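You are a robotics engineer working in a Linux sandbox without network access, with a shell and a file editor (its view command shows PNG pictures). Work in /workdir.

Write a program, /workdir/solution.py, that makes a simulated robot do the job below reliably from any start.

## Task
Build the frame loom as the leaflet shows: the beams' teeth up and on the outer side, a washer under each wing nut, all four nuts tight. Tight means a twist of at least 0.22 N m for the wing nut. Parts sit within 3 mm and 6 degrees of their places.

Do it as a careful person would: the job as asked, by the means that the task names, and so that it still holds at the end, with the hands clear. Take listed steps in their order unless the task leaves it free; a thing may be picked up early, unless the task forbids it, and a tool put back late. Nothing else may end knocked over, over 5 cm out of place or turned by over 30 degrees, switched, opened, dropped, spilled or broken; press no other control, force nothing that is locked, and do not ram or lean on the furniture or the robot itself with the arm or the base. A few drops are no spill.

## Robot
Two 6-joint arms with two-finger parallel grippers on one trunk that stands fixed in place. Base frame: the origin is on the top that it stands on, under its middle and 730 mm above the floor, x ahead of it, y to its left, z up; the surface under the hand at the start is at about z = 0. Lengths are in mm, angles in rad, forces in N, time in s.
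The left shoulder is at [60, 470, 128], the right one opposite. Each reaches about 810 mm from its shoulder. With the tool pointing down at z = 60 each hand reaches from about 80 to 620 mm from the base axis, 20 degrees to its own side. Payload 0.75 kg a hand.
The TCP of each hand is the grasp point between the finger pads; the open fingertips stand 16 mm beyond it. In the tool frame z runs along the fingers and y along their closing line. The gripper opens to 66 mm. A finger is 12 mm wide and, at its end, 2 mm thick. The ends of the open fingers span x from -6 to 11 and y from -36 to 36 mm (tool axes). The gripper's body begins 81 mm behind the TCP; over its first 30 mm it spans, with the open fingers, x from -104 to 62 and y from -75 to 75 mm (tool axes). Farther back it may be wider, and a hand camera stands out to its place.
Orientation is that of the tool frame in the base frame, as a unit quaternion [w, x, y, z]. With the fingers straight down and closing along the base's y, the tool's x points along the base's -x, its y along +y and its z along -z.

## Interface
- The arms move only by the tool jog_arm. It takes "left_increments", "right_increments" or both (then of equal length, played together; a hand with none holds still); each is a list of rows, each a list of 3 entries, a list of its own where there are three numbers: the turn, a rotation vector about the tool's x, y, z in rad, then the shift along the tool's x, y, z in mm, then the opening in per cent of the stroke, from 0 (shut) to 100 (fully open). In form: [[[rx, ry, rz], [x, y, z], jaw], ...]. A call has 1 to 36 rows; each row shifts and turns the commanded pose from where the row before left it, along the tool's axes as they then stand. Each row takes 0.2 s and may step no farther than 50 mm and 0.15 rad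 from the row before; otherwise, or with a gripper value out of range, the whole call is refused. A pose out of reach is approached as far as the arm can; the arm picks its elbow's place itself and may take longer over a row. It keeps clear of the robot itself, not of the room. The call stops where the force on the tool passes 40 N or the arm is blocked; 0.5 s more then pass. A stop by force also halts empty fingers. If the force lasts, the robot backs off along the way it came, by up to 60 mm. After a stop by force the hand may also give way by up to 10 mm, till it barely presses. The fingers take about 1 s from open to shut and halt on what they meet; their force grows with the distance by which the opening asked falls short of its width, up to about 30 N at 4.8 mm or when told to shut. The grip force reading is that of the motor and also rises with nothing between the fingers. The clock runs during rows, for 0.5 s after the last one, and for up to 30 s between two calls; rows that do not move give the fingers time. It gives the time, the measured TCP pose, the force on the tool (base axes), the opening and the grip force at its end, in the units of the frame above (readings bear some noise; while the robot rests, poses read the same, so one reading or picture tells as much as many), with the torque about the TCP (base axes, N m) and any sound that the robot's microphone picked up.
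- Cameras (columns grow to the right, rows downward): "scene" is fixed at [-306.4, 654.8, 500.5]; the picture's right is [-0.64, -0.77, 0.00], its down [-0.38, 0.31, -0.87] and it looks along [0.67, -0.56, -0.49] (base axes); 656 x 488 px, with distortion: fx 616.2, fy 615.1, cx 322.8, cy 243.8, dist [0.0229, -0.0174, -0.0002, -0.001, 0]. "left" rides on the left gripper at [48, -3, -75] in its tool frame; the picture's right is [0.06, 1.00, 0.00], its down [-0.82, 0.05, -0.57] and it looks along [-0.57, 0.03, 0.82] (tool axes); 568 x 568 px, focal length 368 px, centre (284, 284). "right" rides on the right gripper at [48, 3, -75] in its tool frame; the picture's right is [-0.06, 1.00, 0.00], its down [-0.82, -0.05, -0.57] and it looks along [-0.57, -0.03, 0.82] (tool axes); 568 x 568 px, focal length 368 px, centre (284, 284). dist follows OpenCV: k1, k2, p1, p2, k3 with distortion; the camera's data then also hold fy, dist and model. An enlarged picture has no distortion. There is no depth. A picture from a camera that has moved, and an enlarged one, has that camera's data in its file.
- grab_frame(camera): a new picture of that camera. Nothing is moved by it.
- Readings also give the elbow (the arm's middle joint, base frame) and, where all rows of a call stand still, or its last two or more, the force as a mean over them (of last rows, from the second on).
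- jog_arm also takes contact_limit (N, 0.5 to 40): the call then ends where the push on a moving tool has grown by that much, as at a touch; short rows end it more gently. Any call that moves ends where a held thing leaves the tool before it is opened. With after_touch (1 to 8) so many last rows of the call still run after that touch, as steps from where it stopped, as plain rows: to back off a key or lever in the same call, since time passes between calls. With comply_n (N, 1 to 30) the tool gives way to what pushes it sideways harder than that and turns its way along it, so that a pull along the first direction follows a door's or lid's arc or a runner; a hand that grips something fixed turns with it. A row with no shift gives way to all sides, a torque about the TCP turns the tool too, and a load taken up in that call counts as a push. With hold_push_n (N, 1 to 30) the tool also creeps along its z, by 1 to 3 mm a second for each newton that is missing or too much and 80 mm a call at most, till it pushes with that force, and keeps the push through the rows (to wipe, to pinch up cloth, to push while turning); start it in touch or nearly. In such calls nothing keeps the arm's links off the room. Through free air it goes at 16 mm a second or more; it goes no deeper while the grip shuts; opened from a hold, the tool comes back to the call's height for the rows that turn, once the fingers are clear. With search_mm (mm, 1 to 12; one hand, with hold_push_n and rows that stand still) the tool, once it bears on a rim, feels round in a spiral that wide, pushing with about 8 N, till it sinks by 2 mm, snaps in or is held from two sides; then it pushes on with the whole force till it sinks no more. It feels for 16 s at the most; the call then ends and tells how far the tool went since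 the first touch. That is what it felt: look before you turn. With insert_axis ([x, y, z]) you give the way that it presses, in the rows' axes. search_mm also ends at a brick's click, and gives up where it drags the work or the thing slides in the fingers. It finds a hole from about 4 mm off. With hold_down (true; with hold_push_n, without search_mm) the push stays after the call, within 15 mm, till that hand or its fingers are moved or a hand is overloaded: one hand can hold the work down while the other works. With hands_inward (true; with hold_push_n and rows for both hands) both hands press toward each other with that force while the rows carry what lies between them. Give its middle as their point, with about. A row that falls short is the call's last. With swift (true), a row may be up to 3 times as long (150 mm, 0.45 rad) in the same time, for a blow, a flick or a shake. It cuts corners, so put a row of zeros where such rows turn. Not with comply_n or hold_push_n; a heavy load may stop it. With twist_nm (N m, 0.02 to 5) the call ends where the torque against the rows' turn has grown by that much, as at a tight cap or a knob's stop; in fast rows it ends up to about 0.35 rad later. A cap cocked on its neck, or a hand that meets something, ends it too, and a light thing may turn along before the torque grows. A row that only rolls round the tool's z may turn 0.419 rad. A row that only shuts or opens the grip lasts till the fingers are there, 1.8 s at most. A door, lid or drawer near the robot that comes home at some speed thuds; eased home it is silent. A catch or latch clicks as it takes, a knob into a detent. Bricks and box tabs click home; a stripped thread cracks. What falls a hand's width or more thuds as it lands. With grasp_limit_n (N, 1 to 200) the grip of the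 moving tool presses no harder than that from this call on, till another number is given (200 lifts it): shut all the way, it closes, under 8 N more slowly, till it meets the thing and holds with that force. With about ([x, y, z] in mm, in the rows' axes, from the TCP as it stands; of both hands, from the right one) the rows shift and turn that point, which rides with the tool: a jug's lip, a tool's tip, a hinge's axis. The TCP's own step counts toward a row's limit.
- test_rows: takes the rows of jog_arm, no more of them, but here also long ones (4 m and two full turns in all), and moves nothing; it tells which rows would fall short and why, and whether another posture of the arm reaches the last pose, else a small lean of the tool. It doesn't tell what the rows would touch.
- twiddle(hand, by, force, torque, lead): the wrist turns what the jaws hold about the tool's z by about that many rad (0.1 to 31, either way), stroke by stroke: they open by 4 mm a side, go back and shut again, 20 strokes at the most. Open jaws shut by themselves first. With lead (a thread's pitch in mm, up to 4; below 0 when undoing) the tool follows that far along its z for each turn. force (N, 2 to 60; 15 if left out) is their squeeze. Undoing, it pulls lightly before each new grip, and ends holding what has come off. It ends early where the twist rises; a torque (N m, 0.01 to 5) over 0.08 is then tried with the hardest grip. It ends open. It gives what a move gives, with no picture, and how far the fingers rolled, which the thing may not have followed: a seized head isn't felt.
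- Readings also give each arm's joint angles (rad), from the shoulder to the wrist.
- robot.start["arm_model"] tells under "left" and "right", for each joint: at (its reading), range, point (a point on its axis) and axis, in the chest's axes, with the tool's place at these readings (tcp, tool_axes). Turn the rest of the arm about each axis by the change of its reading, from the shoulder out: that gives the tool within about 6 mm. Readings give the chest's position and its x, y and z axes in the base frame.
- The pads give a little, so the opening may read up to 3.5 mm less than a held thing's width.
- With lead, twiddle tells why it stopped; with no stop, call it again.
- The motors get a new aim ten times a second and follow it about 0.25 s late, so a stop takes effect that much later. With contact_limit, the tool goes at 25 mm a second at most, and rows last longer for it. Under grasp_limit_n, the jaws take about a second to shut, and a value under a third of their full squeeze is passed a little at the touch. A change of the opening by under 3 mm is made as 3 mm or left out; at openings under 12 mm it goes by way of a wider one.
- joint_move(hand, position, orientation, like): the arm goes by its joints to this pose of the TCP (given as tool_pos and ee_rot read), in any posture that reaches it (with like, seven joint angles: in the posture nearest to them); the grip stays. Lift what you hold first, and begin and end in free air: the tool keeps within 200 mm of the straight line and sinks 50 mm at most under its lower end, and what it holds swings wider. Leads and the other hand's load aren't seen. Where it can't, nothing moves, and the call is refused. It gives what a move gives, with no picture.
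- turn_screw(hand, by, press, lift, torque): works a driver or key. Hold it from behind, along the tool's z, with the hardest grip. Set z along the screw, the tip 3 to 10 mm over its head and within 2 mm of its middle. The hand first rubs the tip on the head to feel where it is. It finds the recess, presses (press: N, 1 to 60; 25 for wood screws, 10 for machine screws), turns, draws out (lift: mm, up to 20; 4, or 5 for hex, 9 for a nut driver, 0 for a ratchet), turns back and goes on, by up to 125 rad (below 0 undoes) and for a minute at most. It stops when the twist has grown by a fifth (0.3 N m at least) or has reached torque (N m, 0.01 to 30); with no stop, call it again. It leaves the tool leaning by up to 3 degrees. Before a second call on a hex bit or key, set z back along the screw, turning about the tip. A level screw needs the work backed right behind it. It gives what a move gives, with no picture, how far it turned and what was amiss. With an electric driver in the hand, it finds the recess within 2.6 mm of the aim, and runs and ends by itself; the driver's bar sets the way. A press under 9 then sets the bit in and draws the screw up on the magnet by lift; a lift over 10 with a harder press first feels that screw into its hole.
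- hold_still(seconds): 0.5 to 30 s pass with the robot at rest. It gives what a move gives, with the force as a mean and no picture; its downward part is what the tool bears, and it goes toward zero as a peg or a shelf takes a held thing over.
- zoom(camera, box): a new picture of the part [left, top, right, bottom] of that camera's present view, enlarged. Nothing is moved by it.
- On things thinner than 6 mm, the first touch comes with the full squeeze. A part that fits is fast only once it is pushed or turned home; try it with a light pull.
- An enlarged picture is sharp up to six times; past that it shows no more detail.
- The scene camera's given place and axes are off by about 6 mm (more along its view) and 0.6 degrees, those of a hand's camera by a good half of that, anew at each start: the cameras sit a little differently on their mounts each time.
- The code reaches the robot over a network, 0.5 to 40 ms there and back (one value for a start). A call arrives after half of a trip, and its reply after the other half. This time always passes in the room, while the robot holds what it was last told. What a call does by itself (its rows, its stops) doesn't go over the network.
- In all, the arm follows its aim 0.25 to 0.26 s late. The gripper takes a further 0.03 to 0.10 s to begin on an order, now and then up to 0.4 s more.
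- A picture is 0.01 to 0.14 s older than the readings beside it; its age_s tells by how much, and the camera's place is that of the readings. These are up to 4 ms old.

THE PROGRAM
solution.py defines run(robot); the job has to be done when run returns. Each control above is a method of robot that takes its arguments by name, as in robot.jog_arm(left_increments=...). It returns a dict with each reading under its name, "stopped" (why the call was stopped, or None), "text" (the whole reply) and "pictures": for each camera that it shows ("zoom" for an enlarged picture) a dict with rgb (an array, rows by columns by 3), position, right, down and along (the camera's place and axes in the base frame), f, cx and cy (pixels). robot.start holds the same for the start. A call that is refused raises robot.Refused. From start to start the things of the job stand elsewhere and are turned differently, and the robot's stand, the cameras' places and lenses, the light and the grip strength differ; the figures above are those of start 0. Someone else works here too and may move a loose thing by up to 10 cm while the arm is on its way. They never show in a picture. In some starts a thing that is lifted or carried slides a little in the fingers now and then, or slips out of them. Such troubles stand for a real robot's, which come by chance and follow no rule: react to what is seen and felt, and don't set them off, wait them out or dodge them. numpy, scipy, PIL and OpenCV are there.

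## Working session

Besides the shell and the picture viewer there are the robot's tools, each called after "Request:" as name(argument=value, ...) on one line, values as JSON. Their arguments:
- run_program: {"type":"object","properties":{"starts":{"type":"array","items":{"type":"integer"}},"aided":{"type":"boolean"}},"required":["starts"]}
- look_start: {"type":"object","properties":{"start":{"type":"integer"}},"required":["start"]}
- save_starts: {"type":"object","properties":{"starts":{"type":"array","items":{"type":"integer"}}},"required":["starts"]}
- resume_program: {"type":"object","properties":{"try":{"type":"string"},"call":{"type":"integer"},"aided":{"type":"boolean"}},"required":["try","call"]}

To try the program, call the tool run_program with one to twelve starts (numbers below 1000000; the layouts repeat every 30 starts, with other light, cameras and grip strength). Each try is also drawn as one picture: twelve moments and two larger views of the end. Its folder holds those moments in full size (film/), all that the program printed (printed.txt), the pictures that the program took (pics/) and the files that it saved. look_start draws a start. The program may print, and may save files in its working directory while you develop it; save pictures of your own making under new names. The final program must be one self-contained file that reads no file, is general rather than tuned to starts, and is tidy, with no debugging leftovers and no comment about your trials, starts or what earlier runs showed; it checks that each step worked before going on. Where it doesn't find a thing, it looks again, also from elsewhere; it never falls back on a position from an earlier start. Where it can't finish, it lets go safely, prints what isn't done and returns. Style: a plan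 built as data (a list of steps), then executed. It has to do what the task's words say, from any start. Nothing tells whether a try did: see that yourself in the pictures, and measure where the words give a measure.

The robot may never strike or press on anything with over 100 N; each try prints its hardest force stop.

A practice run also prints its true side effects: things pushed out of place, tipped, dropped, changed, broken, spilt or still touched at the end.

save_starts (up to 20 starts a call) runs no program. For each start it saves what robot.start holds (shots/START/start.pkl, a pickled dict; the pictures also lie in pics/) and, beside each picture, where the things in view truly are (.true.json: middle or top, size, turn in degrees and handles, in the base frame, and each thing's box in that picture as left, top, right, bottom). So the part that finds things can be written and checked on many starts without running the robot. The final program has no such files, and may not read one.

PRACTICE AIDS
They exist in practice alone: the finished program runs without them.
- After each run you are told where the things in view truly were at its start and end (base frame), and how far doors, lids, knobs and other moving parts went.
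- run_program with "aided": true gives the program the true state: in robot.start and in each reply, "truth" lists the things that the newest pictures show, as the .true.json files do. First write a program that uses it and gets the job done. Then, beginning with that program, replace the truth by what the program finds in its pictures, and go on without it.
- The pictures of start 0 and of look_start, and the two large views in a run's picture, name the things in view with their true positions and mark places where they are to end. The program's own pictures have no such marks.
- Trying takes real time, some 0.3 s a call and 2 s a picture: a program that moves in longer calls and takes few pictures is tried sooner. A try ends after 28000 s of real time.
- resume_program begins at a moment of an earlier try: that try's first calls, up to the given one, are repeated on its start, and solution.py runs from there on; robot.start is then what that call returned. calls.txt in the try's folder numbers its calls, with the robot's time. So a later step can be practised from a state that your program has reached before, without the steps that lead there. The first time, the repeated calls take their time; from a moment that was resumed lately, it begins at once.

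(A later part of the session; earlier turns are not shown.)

```bash
cd /workdir && cat src/60_hands.py
```

```text
# ---------------------------------------------------------------- reaching and looking

# x, y (mirrored for the right arm), z; heading, pitch and roll of the hand in degrees
HIGH_STATIONS = [(326, 133, 361, 155, 30, 0), (433, 257, 311, -155, 35, 0), (326, 377, 341, -155, 30, 0),
                 (189, 205, 312, -155, 25, 0), (176, 109, 295, 90, 15, 0), (337, 220, 325, 0, 0, 0)]
LOW_STATIONS = [(390, 190, 205, -55, 5, 10), (340, 150, 205, 60, 0, -10), (300, 230, 140, 0, -15, 0),
                (290, 110, 160, 40, 15, 15), (320, 140, 150, -25, -5, -18), (410, 240, 125, 70, 10, 0),
                (410, 230, 125, -75, 10, 0), (250, 130, 125, 20, -20, 0)]
PARKED = (260, 470, 230, 0, 0, 0)


class Trouble(Exception):
    """Something did not go as planned; the step looks again and tries anew."""


def pointing(p, yaw, pitch=0.0, roll=0.0):
    """A pose of the tool with the fingers down; at yaw 0 its camera is on the robot's side."""
    return pose(rot_z(yaw) @ np.diag([-1.0, 1, -1]) @ rot_y(pitch) @ rot_x(roll), p)


def heading(arm, point):
    return np.arctan2(point[1] - arm.shoulder[1, 3], point[0] - arm.shoulder[0, 3])


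def station(arm, x, y, z, yaw, pitch, roll):
    side = 1 if arm.side == 'left' else -1
    return pointing((x, side * y, z), heading(arm, (x, side * y)) + side * rad(yaw), rad(pitch), side * rad(roll))


def strain(arm, *poses):
    """How awkward the worst of the poses is for the arm; infinite out of reach."""
    worst = 0.0
    for q in map(arm.solve, poses):
        if q is None or q[4] < 0.3 or q[2] < 0.6 or abs(q[5]) > 2.9:
            return np.inf
        forearm = apply(arm.shoulder, np.linspace(*(chain(q)[i][:3, 3] for i in (2, 4)), 8))
        if norm(forearm[:, :2], axis=1).min() < 85:
            return np.inf
        worst = max(worst, 4 * max(0, 1.1 - q[2]) + max(0, abs(q[5]) - 2.2) + 2 * max(0, 0.7 - q[4]) + 0.5 * abs(q[3]))
    return worst


class Eyes(Bench):
    """Takes the two hands and their cameras round among the things."""

    def __init__(self, robot):
        super().__init__()
        self.robot = robot
        self.left, self.right = self.arms = Arm(robot, 'left'), Arm(robot, 'right')

    def room(self, arm, T, jaw, most):
        """How near the hand at T, and what it holds, come to the other things."""
        most = self.clearance(hand_shape(round(jaw)), T, [arm.held], most)
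        return self.clearance(arm.held.shape, T @ arm.held.local, [arm.held], most) if arm.held else most

    def over(self, arm, T, height):
        """Joint angles for T lifted till all of the hand is at this height, and drawn in if need be."""
        low = min([lowest(hand_shape(STROKE), T)] + ([lowest(arm.held.shape, T @ arm.held.local)] if arm.held else []))
        inward = -rot_z(heading(arm, T[:3, 3])) @ EX
        for back in range(0, 200, 15):
            q = arm.solve(shift(*(back * inward + max(0, height - low) * EZ)) @ T, 0.3)
            if q is not None and q[2] > 0.55:
                return q
        return None

    def travel(self, arm, T, jaw=None):
        """Takes the hand to T, over whatever lies between; the other hand makes way first."""
        if norm(T[:2, 3] - station(arm, *PARKED)[:2, 3]) > 1:
            self.park(self.left if arm is self.right else self.right)
        goal = arm.solve(T)
        widest, routes = max(arm.opening, jaw or 0), []
        middle = [station(arm, 320, 240, 20, 0, 0, 0)]
        for height, via in ((30, []), (62, []), (85, []), (110, []), (85, middle), (140, []), (140, middle), (220, middle)):
            stops = [arm.q] + [self.over(arm, P, height) for P in (arm.T, *via, T)] + [goal]
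            if all(q is not None for q in stops):
                way = [arm.tool_at(q) for a, b in zip(stops[1:], stops[2:-1]) for q in joint_steps(a, b, 20)]
                room = min(min(self.room(arm, P, widest, 14), lowest(hand_shape(STROKE), P)) for P in way)
                routes.append((room, stops))
                if room >= 14:
                    break
        room, stops = max(routes, key=lambda route: route[0], default=(-np.inf, None))
        note('travel', arm.side, T, 'room', room, len(routes))
        if room <= 0 and room < self.room(arm, arm.T, widest, 2) - 2:
            raise Trouble('there is no free way to a place')
        for a, b in zip(stops, stops[1:]):
            if abs(a - b).max() > 0.004:
                arm.swing(b, jaw=jaw if a is not stops[0] else None)
        if jaw is not None and arm.jaw != jaw:
            arm.grip(jaw)

    def park(self, arm):
        if norm(arm.T[:2, 3] - station(arm, *PARKED)[:2, 3]) > 60:
            self.travel(arm, station(arm, *PARKED))

    def survey(self):
        """Calibrates both arms on the things while looking round, and finds all the things."""
        views = []
        for arm in self.arms:
            arm.jump(arm.solve(station(arm, *PARKED)))
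        for arm, marks in zip(self.arms, ((FRAME, STICK, BAR), (BOARD, FRAME, STICK))):
            own = []
            for stop in HIGH_STATIONS + LOW_STATIONS:
                arm.swing(arm.solve(station(arm, *stop)), jaw=STROKE)
                arm.rest()
                own.append(arm.look())
            arm.swing(arm.solve(station(arm, *PARKED)))
            self.sight_fingers(arm, own)
            for view in own:
                self.sight_marks(arm, view, marks)
            views += [(arm, view) for view in own]
        views = [arm.place(view) for arm, view in views]
        if not self.all(LEAFLET):
            self.find_leaflet(views)
        self.gather(views)
        if self.missing(FRAME):
            raise Trouble('the frame is not to be found')

    def lookouts(self, point):
        """Poses from which a camera sees the table round the point, then those that take in all of it."""
        near = []
        for arm, yaw in product(self.arms, range(-150, 151, 50)):
            T = pointing((0, 0, 0), heading(arm, point) + rad(yaw), rad(20))
            T = shift(point[0], point[1]) @ T @ arm.mount @ shift(z=-270) @ inv(arm.mount)
            if strain(arm, T) < 1.5 and self.room(arm, T, STROKE, 30) >= 30:
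                near.append((strain(arm, T) + abs(yaw) / 200, arm, T))
        near = [way[1:] for way in sorted(near, key=lambda way: way[0])]
        return near[:5:2] + [(arm, station(arm, *stop)) for stops in (HIGH_STATIONS, LOW_STATIONS)
                             for arm in self.arms for stop in stops]

    def review(self, arm):
        """Brings what is known up to date with a picture from where the hand is."""
        arm.rest()
        view = arm.look()
        self.doubt(view)
        self.gather([view])
        self.gather([view], BEARERS)
        if self.missing(WASHER):
            self.pry(arm, view)

    def pry(self, arm, view):
        """Enlarges the specks in the view: a washer that has fallen may look as dull as the table, or stand on edge."""
        def odds(speck):
            point = view.ground(speck[1], 10)
            return speck[0] * on_bench(point) / (1 + min([norm(point - p) for p in lasts] + [300]) / 80)

        lasts = [washer.middle for washer in self.all(WASHER) if washer.lost]
        for speck in sorted(specks(view, self.featureless(view)), key=odds, reverse=True)[:5]:
            if self.missing(WASHER) and odds(speck) > 0:
                point = view.ground(speck[1], 10)
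                for f in self.detect_washer(arm.look([point], 24), point):
                    self.admit(WASHER, f)

    def search(self, kind):
        """Looks round till all things of the kind are known."""
        lost = [thing for thing in self.all(kind) if thing.lost]
        lookouts = self.lookouts(lost[0].middle if lost else (300, 0))
        first = len(lost[0].missed_at) % 3 if lost else 0
        for arm, T in lookouts[first:] + lookouts[:first]:
            if not self.missing(kind):
                return
            if not arm.held:
                self.travel(arm, T, STROKE)
                self.review(arm)
        for thing in lost:
            thing.tried['search'] += thing.lost

    def inspect(self, things):
        """Looks at each of the things anew, from near by."""
        for thing in things:
            arm, T = self.lookouts(thing.middle)[thing.tried[None] % 3]
            thing.tried[None] += 1
            self.travel(arm, T, STROKE)
            self.locate(arm, thing)

    def fit(self, thing, view, guesses, spread, mm):
        """Corrects the thing's pose by a picture; tells whether it was there."""
        f = best_fit(thing.shape, guesses, spread, view, mm, self.blockers(thing))
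        note('fit', view, thing, f)
        if f.share < 0.55 or f.firm < (0.15 if thing.kind is FRAME else 0.35) or f.count < 30:
            return False
        thing.attach(thing.parent, f.T)
        return True

    def locate(self, arm, thing):
        """Measures a thing that lies under the hand."""
        kind, was = thing.kind, thing.T
        up, tilt = (4, 6) if thing.propped else {WASHER: (0.1, 0.3), NUT: (0.3, 4)}.get(kind, (1, 0.3))
        spread = spread_of(4, up, tilt, 0.01 if kind is WASHER and not thing.propped else 5)
        arm.rest()
        view, guesses = arm.look(apply(was, thing.shape.tips), 10), [was]
        if kind is NUT:
            level = self.level_at(kind, view, view.pixels(thing.middle)[0])
            rests, free = kind.rests + kind.tumbles * thing.fell, self.unexplained(view, thing, BEARERS)
            guesses = match(view, kind, rests, thing.middle, free, level) or guesses
            guesses += [was] * thing.propped
        if not self.fit(thing, view, guesses, spread, 5):
            thing.lost = True
            thing.missed_at.append(was)
            self.review(arm)
            raise Trouble('the %s is not where it was' % kind.name)
        if kind is NUT and thing.T[:3, 0] @ was[:3, 0] < 0:
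            thing.local = thing.local @ flat(0, 0, np.pi)
        if thing.T[2, 2] > np.cos(rad(8)) and not thing.propped:
            thing.local = pose(squared(thing.T), thing.T[:3, 3])
        if norm(gap(was, thing.T) / [20, 20, 20, 0.45, 0.45, 0.45]) > 1:
            thing.fell = True
            raise Trouble('the %s does not lie as it seemed to' % kind.name)

    def locate_held(self, arm):
        """Measures how the thing lies in the fingers, in which it may have slid; tells whether it was made out."""
        thing, axes = arm.held, np.kron(np.eye(2), arm.T[:3, :3])
        deep, roll, spin = {WASHER: (0.15, 1, 0.01), NUT: (2, 3, 5), BLOCK: (2, 0.5, 1)}.get(thing.kind, (2, 0.1, 1))
        tight = axes @ np.diag(np.r_[2, 0.4, deep, rad([roll, 4, spin])] ** 2) @ axes.T
        loose = axes @ np.diag(np.r_[8, 0.6, 4, rad([2 + roll, 15, 2 * spin])] ** 2) @ axes.T

        def glance(rim):
            return arm.look(apply(thing.T, thing.shape.tips), rim)

        if not self.fit(thing, glance(3), [thing.T], tight, 3.5):
            view, was = glance(20), thing.T
            slid = [nudge(was, axes @ np.r_[x, 0, 0, 0, rad(pitch), 0]) for x in (0, -8, 8) for pitch in (0, -20, 20)]
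            if thing.kind is NUT:
                pad = apply(inv(was) @ arm.T, PAD[:3, 3])
                slid += [was @ shift(*pad) @ flat(0, 0, rad(turn)) @ shift(*-pad) for turn in (-36, -18, 18, 36)]
            thing.attach(arm, best_fit(thing.shape, slid, loose, view, 9).T)
            if not self.fit(thing, glance(3), [thing.T], loose, 3.5):
                thing.attach(arm, was)
                return False
        note('in hand', thing.local)
        return True


# ---------------------------------------------------------------- picking up and putting down

HOVER = 45.0
RELAY = np.array([270.0, 0, 0])


class Hold:
    """A way to take a thing: the arm, one of its kind's grips, which way round, and the hand's pitch."""

    def __init__(self, arm, thing, grip, sense, pitch, perched=False):
        self.arm, self.thing, self.grip, self.sense, self.pitch, self.perched = arm, thing, grip, sense, pitch, perched
        self.key, self.jaw = (arm, grip, sense, np.sign(pitch)), grip.width + 14
        T = self.T
        self.cost = strain(arm, T, shift(z=HOVER) @ T) + abs(pitch) * 1.2
        self.rank = self.cost + 0.5 * grip.use + abs(grip.point[1]) / 150 + thing.tried[self.key]
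        if thing.kind is WASHER:
            self.rank += 3 * abs(thing.T[2, :3] @ grip.axis)
        if thing.kind is NUT and not thing.upright:
            touches = apply(thing.T, grip.point + np.outer((-0.5, 0.5), grip.width * grip.axis))
            self.rank += 0.25 * max(0, lowest(thing.shape, thing.T) + 8 - touches[:, 2].min())

    @property
    def press(self):
        """How far the fingertips aim below the ground, to be sure of a washer that lies flat."""
        return 2.6 * (self.thing.kind is WASHER and not self.perched)

    @property
    def T(self):
        thing, place = self.thing, self.thing.T
        across = unit(self.sense * place[:3, :3] @ self.grip.axis * [1, 1, thing.kind is not NUT])
        down = unit(across * across[2] - EZ)
        R = np.c_[np.cross(across, down), across, down] @ rot_y(self.pitch)
        T = pose(R, apply(place, self.grip.point)) @ inv(self.grip.pad)
        sunk = lowest(thing.shape, place) - lowest(hand_shape(self.grip.width + 4, False), T)
        if thing.kind is WASHER:
            return shift(z=(sunk - self.press) * (not self.perched)) @ T
        return shift(z=sunk + 1 if thing.kind is NUT and not thing.upright else max(0, sunk + 1)) @ T

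    @property
    def local(self):
        return inv(self.T) @ self.thing.T


class Hands(Eyes):
    """Carries things from place to place."""

    def holds(self, arms, thing, use, pitches=(0,)):
        """The ways in which the arms reach the thing; the easy ones, and those not yet tried, first."""
        up, base = thing.T[2, :3], self.perch(thing)
        grips = [grip for grip in thing.kind.grips
                 if use in (grip.use, MOVING) and abs(up @ grip.axis) < 0.72 and up[0] * grip.point[0] > -6]
        if base:
            thing.local, grips = pose(base.T[:3, :3], thing.T[:3, 3]), grips[:1]
        ways = [Hold(arm, thing, grip, sense, rad(pitch), bool(base))
                for grip, arm, sense, pitch in product(grips, arms, (1, -1), pitches)]
        return sorted((hold for hold in ways if hold.cost < np.inf), key=lambda hold: hold.rank)

    def admits(self, T, jaw, width, skip):
        """Whether there is room for the hand to come down to T and shut there."""
        hand = hand_shape(round(jaw))
        return apply(T, hand.tips)[hand.tips[:, 2] < -60, 2].min() > 8 and all(
            self.clearance(shape, shift(z=up) @ T, skip, 3) > 1.5
            for shape, up in ((hand, 2), (hand_shape(width), 2), (hand, 20), (hand, HOVER)))

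    def fits_in(self, hold, skip=()):
        """Whether there is room for the hold, with the fingers opened a little less if need be."""
        for spare in (14, 9, 6):
            hold.jaw = hold.grip.width + spare
            if self.admits(shift(z=hold.press) @ hold.T, hold.jaw, hold.grip.width, [hold.thing, *skip]):
                return True
        return False

    def lower(self, arm, T, last=(6, 2, 0)):
        """Comes down on T in shorter and shorter steps, each of which corrects the one before."""
        arm.line(shift(z=13) @ T, 15)
        for up in last:
            arm.creep(shift(z=up) @ T, TIP)

    def align(self, arm, T, last, points, aside, up=np.inf):
        """Comes down on T, anew while these points of the hand end too far aside, or too high or low."""
        for tried in range(4):
            if tried:
                arm.line(shift(z=21) @ T, 10)
            self.lower(arm, T, last)
            miss = apply(arm.T, points) - apply(T, points) - last[-1] * EZ
            note('ALIGN', norm(miss[:, :2], axis=1).max(), miss[:, 2].mean())
            if norm(miss[:, :2], axis=1).max() < aside and abs(miss[:, 2].mean()) < up:
                break

    def pick(self, hold):
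        arm, thing, width = hold.arm, hold.thing, hold.grip.width
        thing.tried[hold.key] += 1
        self.travel(arm, shift(z=HOVER) @ hold.T, min(STROKE, width + 30))
        self.locate(arm, thing)
        if strain(arm, hold.T) == np.inf or not self.fits_in(hold):
            raise Trouble('there is no room to take the %s' % thing.kind.name)
        arm.line(shift(z=27) @ hold.T, jaw=hold.jaw)
        self.align(arm, hold.T, (6, 2, 0), [TIP], 2.5, 1.5 if hold.perched else np.inf)
        note('grip error', inv(hold.T) @ arm.T)
        arm.grip(0)
        note('opening', arm.opening, width)
        if not width - 4.5 < arm.opening < width + 1.5:
            arm.grip(hold.jaw)
            arm.line(shift(z=HOVER) @ arm.T)
            thing.lost = thing.propped
            raise Trouble('the fingers missed the %s' % thing.kind.name)
        local = inv(arm.T) @ thing.T
        point, across = apply(local, hold.grip.point), local[:3, :3] @ hold.grip.axis
        turn = np.cross(across, EY) * np.sign(across[1]) * (thing.kind is not NUT)
        thing.parent, thing.local = arm, pose(rot(turn), point * [1, 0, 1]) @ shift(*-point) @ local
        arm.held, arm.width, thing.propped, thing.missed_at = thing, arm.opening, False, []

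    def release(self, arm, parent=None, spare=12):
        thing, arm.held = arm.held, None
        thing.attach(parent, thing.T)
        arm.settle()
        arm.grip(min(STROKE, arm.opening + spare))
        if abs(arm.T[2, 1]) > 0.55:
            arm.line(arm.T @ shift(z=-25), 8)
        arm.line(shift(z=HOVER) @ arm.T, 20)

    def put(self, arm, place, base=None):
        """Sets what the hand holds down at this pose, on the table or on base."""
        thing = arm.held
        self.travel(arm, shift(z=22) @ place @ inv(thing.local))
        arm.rest()
        self.locate_held(arm)
        if base:
            on_base = inv(base.T) @ place
            self.locate(arm, base)
            place = base.T @ on_base
            self.align(arm, place @ inv(thing.local), (6, 2, -0.5), [TIP], 1.1, 1.8)
        else:
            T = turned_like(place, thing.T) @ inv(thing.local)
            self.lower(arm, shift(z=max(0, -lowest(hand_shape(round(arm.width)), T)) - 1.2) @ T, (4, 0))
        self.release(arm)
        thing.attach(None, place if base else settled(thing.shape, thing.T))

    def carry(self, hold, place):
        """Picks the thing up and sets it down at this pose, but for a turn that it takes in the fingers."""
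        hand = place @ inv(hold.local)
        self.pick(hold)
        self.put(hold.arm, turned_like(place, hand @ hold.thing.local))

    def berths(self, thing, attitude, near, reserved):
        """Free places for the thing in this attitude, at any yaw; those near the point and with much room first."""
        spare, shape = self.floor_plan(thing, reserved), thing.shape
        cells = np.stack(np.meshgrid(*[np.arange(*span, 12.0) for span in np.transpose(FLOOR)], 0), -1).reshape(-1, 3)
        cells = cells[spare(cells) > 20]
        places = []
        for turn in range(-180, 180, 30):
            rest = grounded(shape, pose(rot_z(rad(turn)) @ attitude) @ shift(*-shape.middle))
            room = spare(cells[:, None] + apply(rest, shape.skin[::len(shape.skin) // 60 + 1])).min(1)
            cost = norm((cells - near)[:, :2], axis=1) + 3 * np.maximum(0, 28 - room) + abs(turn) / 6
            places += [(cost[i], cells[i], rest) for i in np.nonzero(room > 13)[0]]
        for _, cell, rest in sorted(places, key=lambda place: place[0])[:900]:
            yield shift(*cell) @ rest

    def berth(self, arm, thing, local, width, attitude, near, wanted, reserved=()):
        """The best of the berths at which the arm can set the thing down, held so, and which is wanted."""
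        for place in self.berths(thing, attitude, near, reserved):
            T = place @ inv(local)
            if strain(arm, T, shift(z=HOVER) @ T) < 1.2:
                if wanted(Thing(thing.kind, settled(thing.shape, place))) and self.admits(T, width + 12, width, [thing]):
                    return place
        return None

    def move(self, thing, near, wanted, reserved=(), attitude=None):
        """Takes the thing to a berth near the point; tells whether there was a way."""
        attitude = squared(thing.T) if attitude is None else attitude
        for hold in self.holds(self.arms, thing, MOVING, (0, -20, 20, -36, 36)):
            if hold.cost < 3.5 and self.fits_in(hold):
                place = self.berth(hold.arm, thing, hold.local, hold.grip.width, attitude, near, wanted, reserved)
                if place is not None:
                    note('MOVE', thing, hold.arm.side, thing.middle, '->', place)
                    self.carry(hold, place)
                    return True
        return False

    def slants(self, thing, skip=()):
        """Holds of a thing on its side by which it can be stood up, each with the attitude that it then gets."""
        ways = self.holds(self.arms, thing, TURNING, (-36, -29, 29, 36))
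        for hold in sorted(ways, key=lambda hold: hold.rank - abs(hold.pitch) * 3):
            R = (pointing((0, 0, 0), 0) @ hold.local)[:3, :3]
            R = rot(unit(np.cross(R[:, 2], EZ)) * min(np.arccos(R[2, 2]), rad(38))) @ R
            if hold.cost < 2.2 and R[2, 2] > np.cos(rad(26 if thing.kind is NUT else 20)) and self.fits_in(hold, skip):
                yield hold, R

    def stand_up(self, thing, near, wanted):
        """Sets a thing that lies on its side upright near the point; tells whether there was a way."""
        for hold, attitude in self.slants(thing):
            place = self.berth(hold.arm, thing, hold.local, hold.grip.width, attitude, near, wanted)
            if place is not None:
                note('STAND', thing, hold.arm.side, deg(hold.pitch), deg(np.arccos(attitude[2, 2])), 'grip', thing.kind.grips.index(hold.grip), apply(thing.T, hold.grip.point), '->', place)
                self.carry(hold, place)
                return True
        return False

    def roll_over(self, thing, near):
        """Sets a tumbled thing on an edge from which it falls nearer to upright; tells whether there was a way."""
        thing.lost = self.move(thing, near, lambda _: True, attitude=thing.kind.brink(thing.T))
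        return thing.lost

    def ways_out(self, thing):
        """Shifts by which the thing slides freely to where it can be taken, short ones first, and where it ends."""
        def room(step, up):
            return self.clearance(thing.shape, shift(*step + up * EZ) @ thing.T, [thing], 2)

        least = room(np.zeros(3), 2) - 0.7
        for far, angle in product((20, 35, 50, 70), range(0, 360, 30)):
            step = far * rot_z(rad(angle + 13 * thing.tried[None]))[:, 0]
            if all(room(step * part, 2) > least for part in np.linspace(0, 1, far // 4)):
                there = Thing(thing.kind, shift(*step) @ thing.T)
                if room(step, -2) > 0:
                    there.local = settled(thing.shape, there.T)
                if any(self.fits_in(hold, [thing]) for hold in self.holds(self.arms, there, MOVING) if hold.cost < 1.5):
                    yield step, there.T

    def drag(self, thing):
        """Draws a thing out of a tight place, with shut fingers on top of it; tells whether there was a way."""
        def touch(R, aside):
            T = pose(R, apply(thing.T, thing.kind.grips[0].point) + aside + 20 * EZ) @ shift(*-TIP)
            while thing.shape.distance(apply(inv(thing.T) @ T, tips), 1) > 0.2 and apply(T, TIP)[2] > 0:
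                T = shift(z=-0.3) @ T
            return T

        tips = np.array([(x, y, 16) for x in np.linspace(-1.9, 8.2, 7) for y in (-3, 3)])
        for step, end in islice(self.ways_out(thing), 8):
            for pitch, aside, arm, yaw in product((0, -20, 20), (0, 4.5), self.arms, range(0, 360, 30)):
                R = pointing((0, 0, 0), heading(arm, thing.middle) + rad(yaw), rad(pitch))[:3, :3]
                if strain(arm, *(pose(R, thing.middle + s) for s in (0, step, HOVER * EZ))) < 1.2:
                    T = touch(R, aside * unit(step))
                    if all(self.admits(shift(*step * part) @ T, 5, 5, [thing]) for part in (0, 0.3, 0.6, 1)):
                        note('DRAG', thing, arm.side, thing.middle, step)
                        self.travel(arm, shift(z=HOVER) @ T, 50)
                        self.locate(arm, thing)
                        T = shift(z=-2.5) @ touch(R, aside * unit(step))
                        arm.grip(5)
                        self.lower(arm, T)
                        arm.line(shift(*step) @ T, 4, learn=False)
                        arm.line(shift(z=HOVER) @ arm.T, 20)
                        thing.local = end
                        return True
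        return False

    def set_aside(self, arm, near):
        thing = arm.held
        for attitude in squared(thing.T), (pointing((0, 0, 0), 0) @ thing.local)[:3, :3]:
            place = self.berth(arm, thing, thing.local, round(arm.width), attitude, near, lambda _: True)
            if place is not None:
                return self.put(arm, place)
        raise Trouble('there is no room to set the %s down' % thing.kind.name)

    def empty(self, arm):
        """Lifts the hand clear after a mishap, and sets down what it may still hold."""
        thing = arm.held
        arm.settle()
        if thing and (thing.kind is FRAME or abs(arm.opening - arm.width) > 5):
            thing.attach(None, grounded(thing.shape, thing.T))
            arm.held, thing.lost = None, True
        if not arm.held:
            arm.grip(np.clip(arm.opening + 12, 26, STROKE))
        above = self.over(arm, arm.T, min(lowest(hand_shape(STROKE), arm.T) + 40, 75))
        arm.swing(arm.q - 0.15 * np.eye(6)[1] if above is None else above, 15)
        if arm.held:
            self.set_aside(arm, thing.middle)
```

```bash
cd /workdir && cat src/70_loom.py
```

```text
# ---------------------------------------------------------------- the loom

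REACH = 535.0
PECKS = [(0, 0)] * 3 + [(1, 0), (-1, 0), (0, 1), (0, -1), (1.2, 1.2), (-1.2, -1.2), (-1.2, 1.2), (1.2, -1.2)]
TIGHT = 0.31


class Seat:
    """A part's place on the frame, the yaws in which it fits, how far it slides on, and the loose seats under it."""

    def __init__(self, kind, x, y, z, yaws, depth, below=()):
        self.kind, self.depth, self.below, self.part, self.tries = kind, depth, below, None, 0
        self.poses = [flat(x, y, rad(yaw), z) for yaw in yaws]


class Loom(Hands):
    """Mounts the parts on the frame. The left hand mounts; the right hand passes it what lies on its side."""

    @property
    def frame(self):
        return self.all(FRAME)[0]

    def loose(self, kind):
        things = [thing for thing in self.all(kind) if thing.parent is None and not thing.lost]
        return sorted(things, key=lambda thing: norm(thing.middle - self.frame.middle))

    def seatings(self, seat, local):
        """The poses in the frame at which the left hand can seat a part that it holds so, easiest first."""
        ways = []
        for place in seat.poses:
            T = self.frame.T @ place @ inv(local)
            cost = strain(self.left, T, shift(z=seat.depth + 30) @ T)
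            if cost < np.inf:
                cost += 0.4 * (1 + T[:3, 0] @ unit(self.frame.middle - T[:3, 3]))
                cost += 9 * (seat.kind is NUT and self.left.solve(T)[5] > -0.4)
                ways.append((cost, T, place))
        parts = [thing for thing in self.things if thing.kind in KINDS]
        for cost, T, place in sorted(ways, key=lambda way: way[0]):
            if cost < 3.5 and self.clearance(hand_shape(STROKE), T, parts) > 8:
                yield place

    def seating(self, seat, local):
        for place in self.seatings(seat, local):
            return place
        raise Trouble('the hand cannot reach the seat of the %s' % seat.kind.name)

    def mounting_hold(self, thing, seat, most, skip=()):
        """A hold of the left hand with which the thing can go straight to its seat."""
        if thing.upright:
            for hold in self.holds([self.left], thing, MOUNTING):
                if hold.cost < most and self.fits_in(hold, skip) and any(True for _ in self.seatings(seat, hold.local)):
                    return hold
        return None

    def fetch(self, seat):
        """Gets a part for the seat into the left hand."""
        def ready(there, thing):
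            return self.mounting_hold(there, seat, 0.7, [thing])

        for _ in range(6):
            if not self.loose(seat.kind):
                self.search(seat.kind)
            things = [thing for thing in self.obstacles(seat) if thing.kind is seat.kind] or self.loose(seat.kind)
            for thing in things:
                hold = self.mounting_hold(thing, seat, 1.6)
                if hold:
                    return self.pick(hold)
            if not (seat.kind is WASHER and self.pass_washer(things, ready) or self.prepare(things, ready)
                    or any(map(self.tip_off, things))):
                self.inspect(things)
                break
        raise Trouble('no %s can be taken' % seat.kind.name)

    def prepare(self, things, wanted):
        """Makes one move that brings one of the things nearer to standing where it is wanted, if there is one."""
        def slanting(there):
            return sum(abs(hold.pitch) > 0.6 and hold.cost < 1.5 for hold, _ in self.slants(there, [thing])) > (thing.kind is NUT) * 2

        for thing in things:
            way, near = self.move if thing.upright else self.stand_up, RELAY if thing.shape.size < 50 else thing.middle
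            if way(thing, near, lambda there: wanted(there, thing)):
                return True
        for thing in things:
            near = RELAY - 100 * EY if thing.shape.size < 50 else thing.middle
            if not thing.upright and (self.move(thing, near, slanting) if thing.kind.brink(thing.T) is None
                                      else self.roll_over(thing, RELAY)):
                return True
        return any(self.drag(thing) for thing in things if thing.kind is not BLOCK and not self.perch(thing))

    def pass_washer(self, washers, ready):
        """Lays a washer on a heddle block's prong, where the left hand gets a deep grip on it; or sets a block for that."""
        holds = [hold for washer in washers for hold in self.holds([self.right], washer, MOVING, (0, -20, 20, -36, 36))]
        holds = list(islice(filter(self.fits_in, sorted(holds, key=lambda hold: hold.rank)), 4))
        out, _, height = RIDGES[BLOCK]

        def way(block, stand_in=None):
            self.things.append(block)
            try:
                for hold, x, turn in product(holds, (out, -out), (0, np.pi)):
                    place = block.T @ flat(x, 0, turn - np.arctan2(*hold.grip.axis[1::-1]), height)
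                    T = place @ inv(hold.local)
                    if (strain(self.right, T, shift(z=HOVER) @ T) < 1.2 and ready(Thing(WASHER, place), stand_in)
                            and self.admits(T, 30, 18, [hold.thing, stand_in])):
                        return hold, place
                return None
            finally:
                self.things.pop()

        blocks = [block for block in self.loose(BLOCK) if block not in map(self.perch, washers)]
        for block in blocks:
            found = block.upright and way(block)
            if found:
                self.pick(found[0])
                self.put(self.right, found[1], block)
                return True
        return bool(holds) and self.prepare(blocks, way)

    def tip_off(self, thing):
        """Tilts the heddle block on which the thing has come to lie, so that it slides off; tells whether it did."""
        under = [block for block in self.loose(BLOCK) if block is not thing and not self.perch(thing)
                 and block.shape.distance(apply(inv(block.T), [thing.middle]), 9) < 9]
        for block in under:
            for hold in self.holds(self.arms, block, TURNING, (-29, 29)):
                raised = shift(z=10) @ hold.T
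                tilted = raised @ PAD @ pose(rot_y(-2.2 * hold.pitch)) @ inv(PAD)
                if (strain(hold.arm, tilted) < 2 and self.fits_in(hold, [thing])
                        and self.admits(tilted, 32, 32, [block, thing])):
                    note('TIP', thing, block.middle)
                    thing.lost = True
                    self.pick(hold)
                    for T in raised, tilted, shift(z=HOVER) @ raised:
                        hold.arm.line(T)
                    self.set_aside(hold.arm, block.middle + 70 * unit(RELAY - block.middle))
                    return True
        return False

    def locate_frame(self, arm, view):
        guess = levelled(self.frame.T)
        spread = spread_about(guess, view.T[:3, 3], 1.5, 0.3) + spread_of(3, 0, 0, 1.5)
        if not any(self.fit(self.frame, view, [guess], spread * (mm / 5) ** 2, mm) for mm in (5, 16)):
            self.frame.lost = True
            raise Trouble('the frame is not where it was')

    def vantage(self, T):
        """A pose near T from which the left hand's camera sees the frame past what the hand holds."""
        arm, outward = self.left, np.sign(T[:3, 1] @ (T[:3, 3] - self.frame.middle))
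        for far in (65, -60) if arm.held.shape.size > 50 else ():
            P = T @ shift(far, 30 * outward)
            if strain(arm, P) < 2.5 and all(self.room(arm, step, arm.opening, 9) > 8 for step in between(T, P, 15)):
                return P
        return T @ shift(y=16 * outward * (arm.held.shape.size > 25))

    def approach(self, seat):
        """Carries the part to just over its seat; gives a function for the hand's pose at a height over it."""
        arm, thing = self.left, self.left.held
        place = self.seating(seat, thing.local)

        def goal(up):
            return shift(z=up) @ self.frame.T @ place @ inv(thing.local)

        self.travel(arm, self.vantage(goal(seat.depth + 22)))
        arm.rest()
        if not self.locate_held(arm):
            raise Trouble('the %s does not lie well in the hand' % thing.kind.name)
        self.locate_frame(arm, arm.look(apply(self.frame.T @ place, thing.shape.tips), 45))
        arm.line(goal(seat.depth + 21))
        return goal

    def height(self, goal):
        return apply(self.left.T, TIP)[2] - apply(goal(0), TIP)[2]

    def centred(self, seat):
        """Whether the nut or washer in the hand is seen to have the bolt's end in its hole."""
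        arm, thing = self.left, self.left.held
        arm.rest()
        self.locate_held(arm)
        self.locate_frame(arm, arm.look(apply(thing.T, thing.shape.tips), 45))
        off = apply(inv(self.frame.T), thing.T[:3, 3]) - [*seat.poses[0][:2, 3], BOLT_TOP]
        note('CENTRED', off)
        return norm(off[:2]) < 1.2 and off[2] < (-0.55 if seat.kind is NUT else -1.4)

    def slide_on(self, seat, peck):
        """One try at sliding the part on, shifted by peck; tells whether it went on."""
        arm, goal = self.left, self.approach(seat)
        foot = apply(arm.held.local, arm.held.shape.tips * [1, 1, 0])
        self.align(arm, shift(*peck) @ goal(seat.depth), (7.5, 4.5, 2.3), foot, 0.9)
        arm.creep(shift(*peck) @ goal(seat.depth - 5), TIP, 1.2)
        sunk = seat.depth - self.height(goal)
        note('PECK', arm.held, peck, sunk, np.array(arm.robot.last['left_force']))
        if seat.kind is NUT or seat.kind is WASHER and 1 < sunk <= 2.8:
            if self.centred(seat):
                return True
        elif sunk > 2.8:
            home = max(0, lowest(arm.held.shape, goal(0) @ arm.held.local) - lowest(hand_shape(STROKE), goal(0)))
            for enough in (1.2, 2.2):
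                arm.creep(goal(home - 1), TIP, 3)
                note('HOME', home, self.height(goal), np.array(arm.robot.last['left_force']))
                if self.height(goal) < home + enough:
                    return True
                if self.height(goal) > home + 3.5:
                    break
        arm.line(shift(z=seat.depth + 15 - self.height(goal)) @ arm.T, 6)
        return False

    def obstacles(self, seat):
        """The loose things that lie in the way of a part to this seat."""
        way = [shift(z=up) @ self.frame.T @ seat.poses[0] for up in (3, 14, 25)]
        return [thing for kind in KINDS[2:] for thing in self.loose(kind)
                if any(self.clearance(seat.kind.shape, T, set(self.things) - {thing}, 2) < 1 for T in way)]

    def clear(self, seat):
        """Takes other things off the seat; a part of the right kind that has fallen into it may stay."""
        for thing in self.obstacles(seat):
            local = inv(self.frame.T) @ thing.T
            if thing.kind is not seat.kind:
                note('CLEAR', thing, thing.T)
                if not self.move(thing, thing.middle if thing.shape.size > 50 else RELAY, lambda _: True):
                    self.drag(thing)
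                    self.inspect([thing])
                if thing in self.obstacles(seat):
                    raise Trouble('the %s lies in the way' % thing.kind.name)
            elif any(norm(gap(place, local) / [3, 3, seat.depth, 0.3, 0.3, 0.3]) < 1 for place in seat.poses):
                thing.tried[seat] += 1
                if thing.tried[seat] == 1:
                    seat.part, thing.parent, thing.local = thing, self.frame, local

    def mount(self, seat):
        """Fetches a part and slides it on to its bolts or pegs, or into its slots. A nut gets its first half turn."""
        arm = self.left
        if not seat.part:
            seat.tries += 1
            for below in seat.below if seat.tries > 1 else ():
                self.mount(below)
            if norm((self.frame.T @ seat.poses[0])[:2, 3] - arm.shoulder[:2, 3]) > REACH + 20:
                self.draw_frame()
            self.clear(seat)
        if not seat.part:
            self.fetch(seat)
            if not any(self.slide_on(seat, peck) for peck in PECKS):
                raise Trouble('the %s does not go on' % seat.kind.name)
            if seat.kind is NUT:
                arm.roll(np.pi, 0.2)
            seat.part = arm.held
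            self.release(arm, self.frame)
        self.confirm(seat)

    def sits(self, arm, seat):
        """Whether the part is seen in its seat from where the hand is; a nut may sit at any turn and height."""
        thing = seat.part
        place = thing.local = min(seat.poses, key=lambda place: norm(gap(place, thing.local)[3:]))
        arm.rest()
        view = arm.look(apply(thing.T, thing.shape.tips), 40 if arm.T[2, 3] < 130 else 300)
        self.locate_frame(arm, view)
        if thing.shape.size < 25:
            view = arm.look(apply(thing.T, thing.shape.tips), 9)
        if seat.kind is NUT:
            guesses = [thing.T @ flat(0, 0, rad(yaw), up) for yaw in range(0, 180, 30) for up in (0, 5)]
            found = inv(self.frame.T) @ best_fit(thing.shape, guesses, spread_of(0.7, 2, 2, 20), view, 4).T
            place = thing.local = flat(*place[:2, 3], yaw_of(found), min(found[2, 3], BOLT_TOP - 1.5))
        spread = spread_of(1.5, 0.3, 3 if seat.kind is NUT else 0.5, 0.01 if seat.kind is WASHER else 1.5)
        thing.lost = not self.fit(thing, view, [thing.T], spread, 4)
        note('CONFIRM', thing, not thing.lost, inv(place) @ thing.local, place[2, 3])
        if thing.lost or norm(gap(place, thing.local) / [2.5, 2.5, 2.5, 0.1, 0.1, 0.1]) > 1:
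            return False
        thing.local = place
        return True

    def confirm(self, seat):
        """Sees that the part sits in its seat, from further off too before it is given up."""
        thing = seat.part
        if norm(apply(self.left.T, TIP) - thing.middle) < 90 and self.sits(self.left, seat):
            return
        for arm, T in self.lookouts(apply(self.frame.T, seat.poses[0][:3, 3]))[:2]:
            self.travel(arm, T, STROKE)
            if self.sits(arm, seat):
                return
        thing.attach(None, thing.T)
        seat.part = None
        raise Trouble('the %s does not sit in its place' % thing.kind.name)

    def wrench(self, end, idle):
        """Turns the nut on in small steps, up to the joint angle end; tells whether it got tight."""
        arm, twists, yaw = self.left, [0.0], yaw_of(self.frame.T)
        arm.settle()
        while arm.q[5] < end:
            arm.roll(rad(5))
            twists.append(arm.twist - idle)
            note('TWIST', deg(arm.q[5]), twists[-1], arm.opening)
            if min(twists[-2:]) > TIGHT - 0.03 and np.mean(twists[-2:]) > TIGHT:
                return True
            if twists[-1] > 0.15:
                self.locate_frame(arm, arm.look())
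                if abs(wrap(yaw_of(self.frame.T) - yaw)) > rad(3):
                    if np.mean(twists[-2:]) < TIGHT - 0.05:
                        raise Trouble('the frame turns with the nut')
                    return True
        return False

    def follow_nut(self, nut):
        """The frame creeps while a nut is turned; a picture of the nut tells how far."""
        view = self.left.look(apply(nut.T, nut.shape.tips), 9)
        guesses = [nut.T @ flat(0, 0, rad(yaw), up) for yaw in (-25, 0, 25) for up in (0, -4)]
        f = best_fit(nut.shape, guesses, spread_of(2, 2, 2, 20), view, 4)
        note('FOLLOW', f.share, int(f.count), inv(nut.T) @ f.T)
        if f.share > 0.6 and f.count > 60:
            self.frame.local = shift(*(f.T - nut.T)[:2, 3]) @ self.frame.local

    def screw_down(self, seat):
        """Turns the nut by half turns, gripping its hub between the wings, till it is tight."""
        arm, nut = self.left, seat.part

        def goal():
            ways = [self.frame.T @ pointing((*nut.local[:2, 3], BOLT_TOP + 13), yaw_of(nut.local) + turn)
                    for turn in (0, np.pi)]
            return min(ways, key=lambda T: abs(backward(inv(arm.base) @ T)[5] + np.pi / 2))

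        def descend():
            self.align(arm, goal(), (4, 0), [TIP], 2.5, 2.5)
            arm.settle()

        self.travel(arm, shift(z=28) @ goal(), 42)
        descend()
        idle = [0.06]
        for _ in range(20):
            start = arm.aim[5]
            arm.grip(0)
            note('STROKE', apply(inv(self.frame.T) @ arm.T, 16 * EZ) - nut.local[:3, 3] * [1, 1, 0], deg(arm.q[5]), arm.opening, idle[-1])
            if not 9.5 < arm.opening < 15.5:
                raise Trouble('the fingers missed the wing nut on its bolt')
            try:
                arm.roll(min(np.pi, LIMITS[1, 5] - start), 0.2, twist_nm=0.15)
                idle.append(arm.twist)
            except Stopped:
                if self.wrench(min(start + np.pi, LIMITS[1, 5]), np.median(idle)):
                    break
            arm.grip(42)
            arm.roll(max(-np.pi, LIMITS[0, 5] - arm.aim[5]))
            self.follow_nut(nut)
            if norm(apply(arm.T, TIP) - apply(goal(), TIP)) < 3.2:
                arm.trim(goal())
            else:
                descend()
        else:
            raise Trouble('the wing nut does not get tight')
        arm.roll(arm.q[5] - arm.aim[5])
        arm.grip(30)
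        arm.line(shift(z=HOVER) @ arm.T, 20)

    def tighten(self, seat):
        """Puts a nut on its bolt, if there is none, and screws it down tight."""
        self.mount(seat)
        self.screw_down(seat)
        self.confirm(seat)
        if seat.part.local[2, 3] > seat.poses[0][2, 3] + 1.3:
            raise Trouble('the wing nut is not down on its washer')

    def workable(self, T, reach):
        """Whether the left hand can turn right round over each bolt of a frame at T."""
        bolts = apply(T, [(x, y, BEAM_TOP + 16) for x, y in BOLTS])
        spans = norm(bolts[:, :2] - self.left.shoulder[:2, 3], axis=1)
        fixed = [thing for thing in self.things if thing.kind not in KINDS]
        return spans.max() < reach and spans.min() > 230 and all(
            thing.shape.distance(apply(inv(thing.T), [bolt + up * EZ]), 200) > 120
            for thing in fixed for bolt in bolts for up in (85, 140))

    def frame_berth(self):
        """A workable place for the frame with little in its way; also what it sweeps over, and what lies there."""
        frame, ways = self.frame, []
        start = outline_of(apply(frame.T, frame.shape.tips))
        others = [(thing, thing.footprints()) for thing in self.things
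                  if thing is not frame and thing.parent is None and thing.known]
        for x, y, turn in product(range(-180, 41, 10), range(-20, 221, 10), (0, -12, 12, -24, 24)):
            T = levelled(nudge(frame.T, np.r_[x, y, 0, 0, 0, rad(turn)]))
            if self.workable(T, REACH):
                sweep = outline_of(np.vstack([start, outline_of(apply(T, frame.shape.tips), 14)]))
                met = [thing for thing, outlines in others
                       if any(cv2.intersectConvexConvex(sweep, outline)[0] > 0 for outline in outlines)]
                if all(thing.kind.grips for thing in met):
                    cost = np.hypot(x, y) + 2 * abs(turn) + sum(50 + thing.shape.size / 2 for thing in met)
                    ways.append((cost, T, sweep, met))
        if not ways:
            raise Trouble('there is no place for the frame')
        return min(ways, key=lambda way: way[0])[1:]

    def draw_frame(self):
        """Slides the frame to where the left hand reaches all of it, clearing its way first."""
        arm, frame = self.left, self.frame
        for _ in range(8):
            if self.workable(frame.T, REACH + 14):
                return
            place, sweep, met = self.frame_berth()
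            if not met:
                self.travel(arm, next(T for owner, T in self.lookouts(place[:3, 3]) if owner is arm), STROKE)
                self.review(arm)
                place, sweep, met = self.frame_berth()
            note('FRAME', frame.T, '->', place, *met)
            if met:
                wider = [outline_of(sweep, 8)]
                if not any(self.move(thing, thing.middle, lambda there: True, wider) for thing in met):
                    break
                continue
            holds = [hold for hold in self.holds([arm], frame, MOVING) if self.fits_in(hold)
                     and strain(arm, place @ inv(hold.local)) < 1.5]
            if not holds:
                break
            self.pick(holds[0])
            arm.line(place @ inv(frame.local), 8, learn=False)
            self.release(arm)
            frame.local = levelled(frame.T)
            arm.rest()
            self.locate_frame(arm, arm.look())
        raise Trouble('the frame cannot be brought within reach')

    def recover(self):
        """Frees the hands and looks for what has got lost, so that a step can begin anew."""
        for arm in self.arms:
            if arm.held or lowest(hand_shape(STROKE), arm.T) < 70:
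                self.empty(arm)
        for kind in KINDS:
            if any(thing.lost and thing.tried['search'] < 2 for thing in self.all(kind)):
                self.search(kind)
        if any(frame.lost for frame in self.all(FRAME)):
            raise Trouble('the frame is not to be found')

    def retire(self):
        for arm in self.arms:
            self.park(arm)
```

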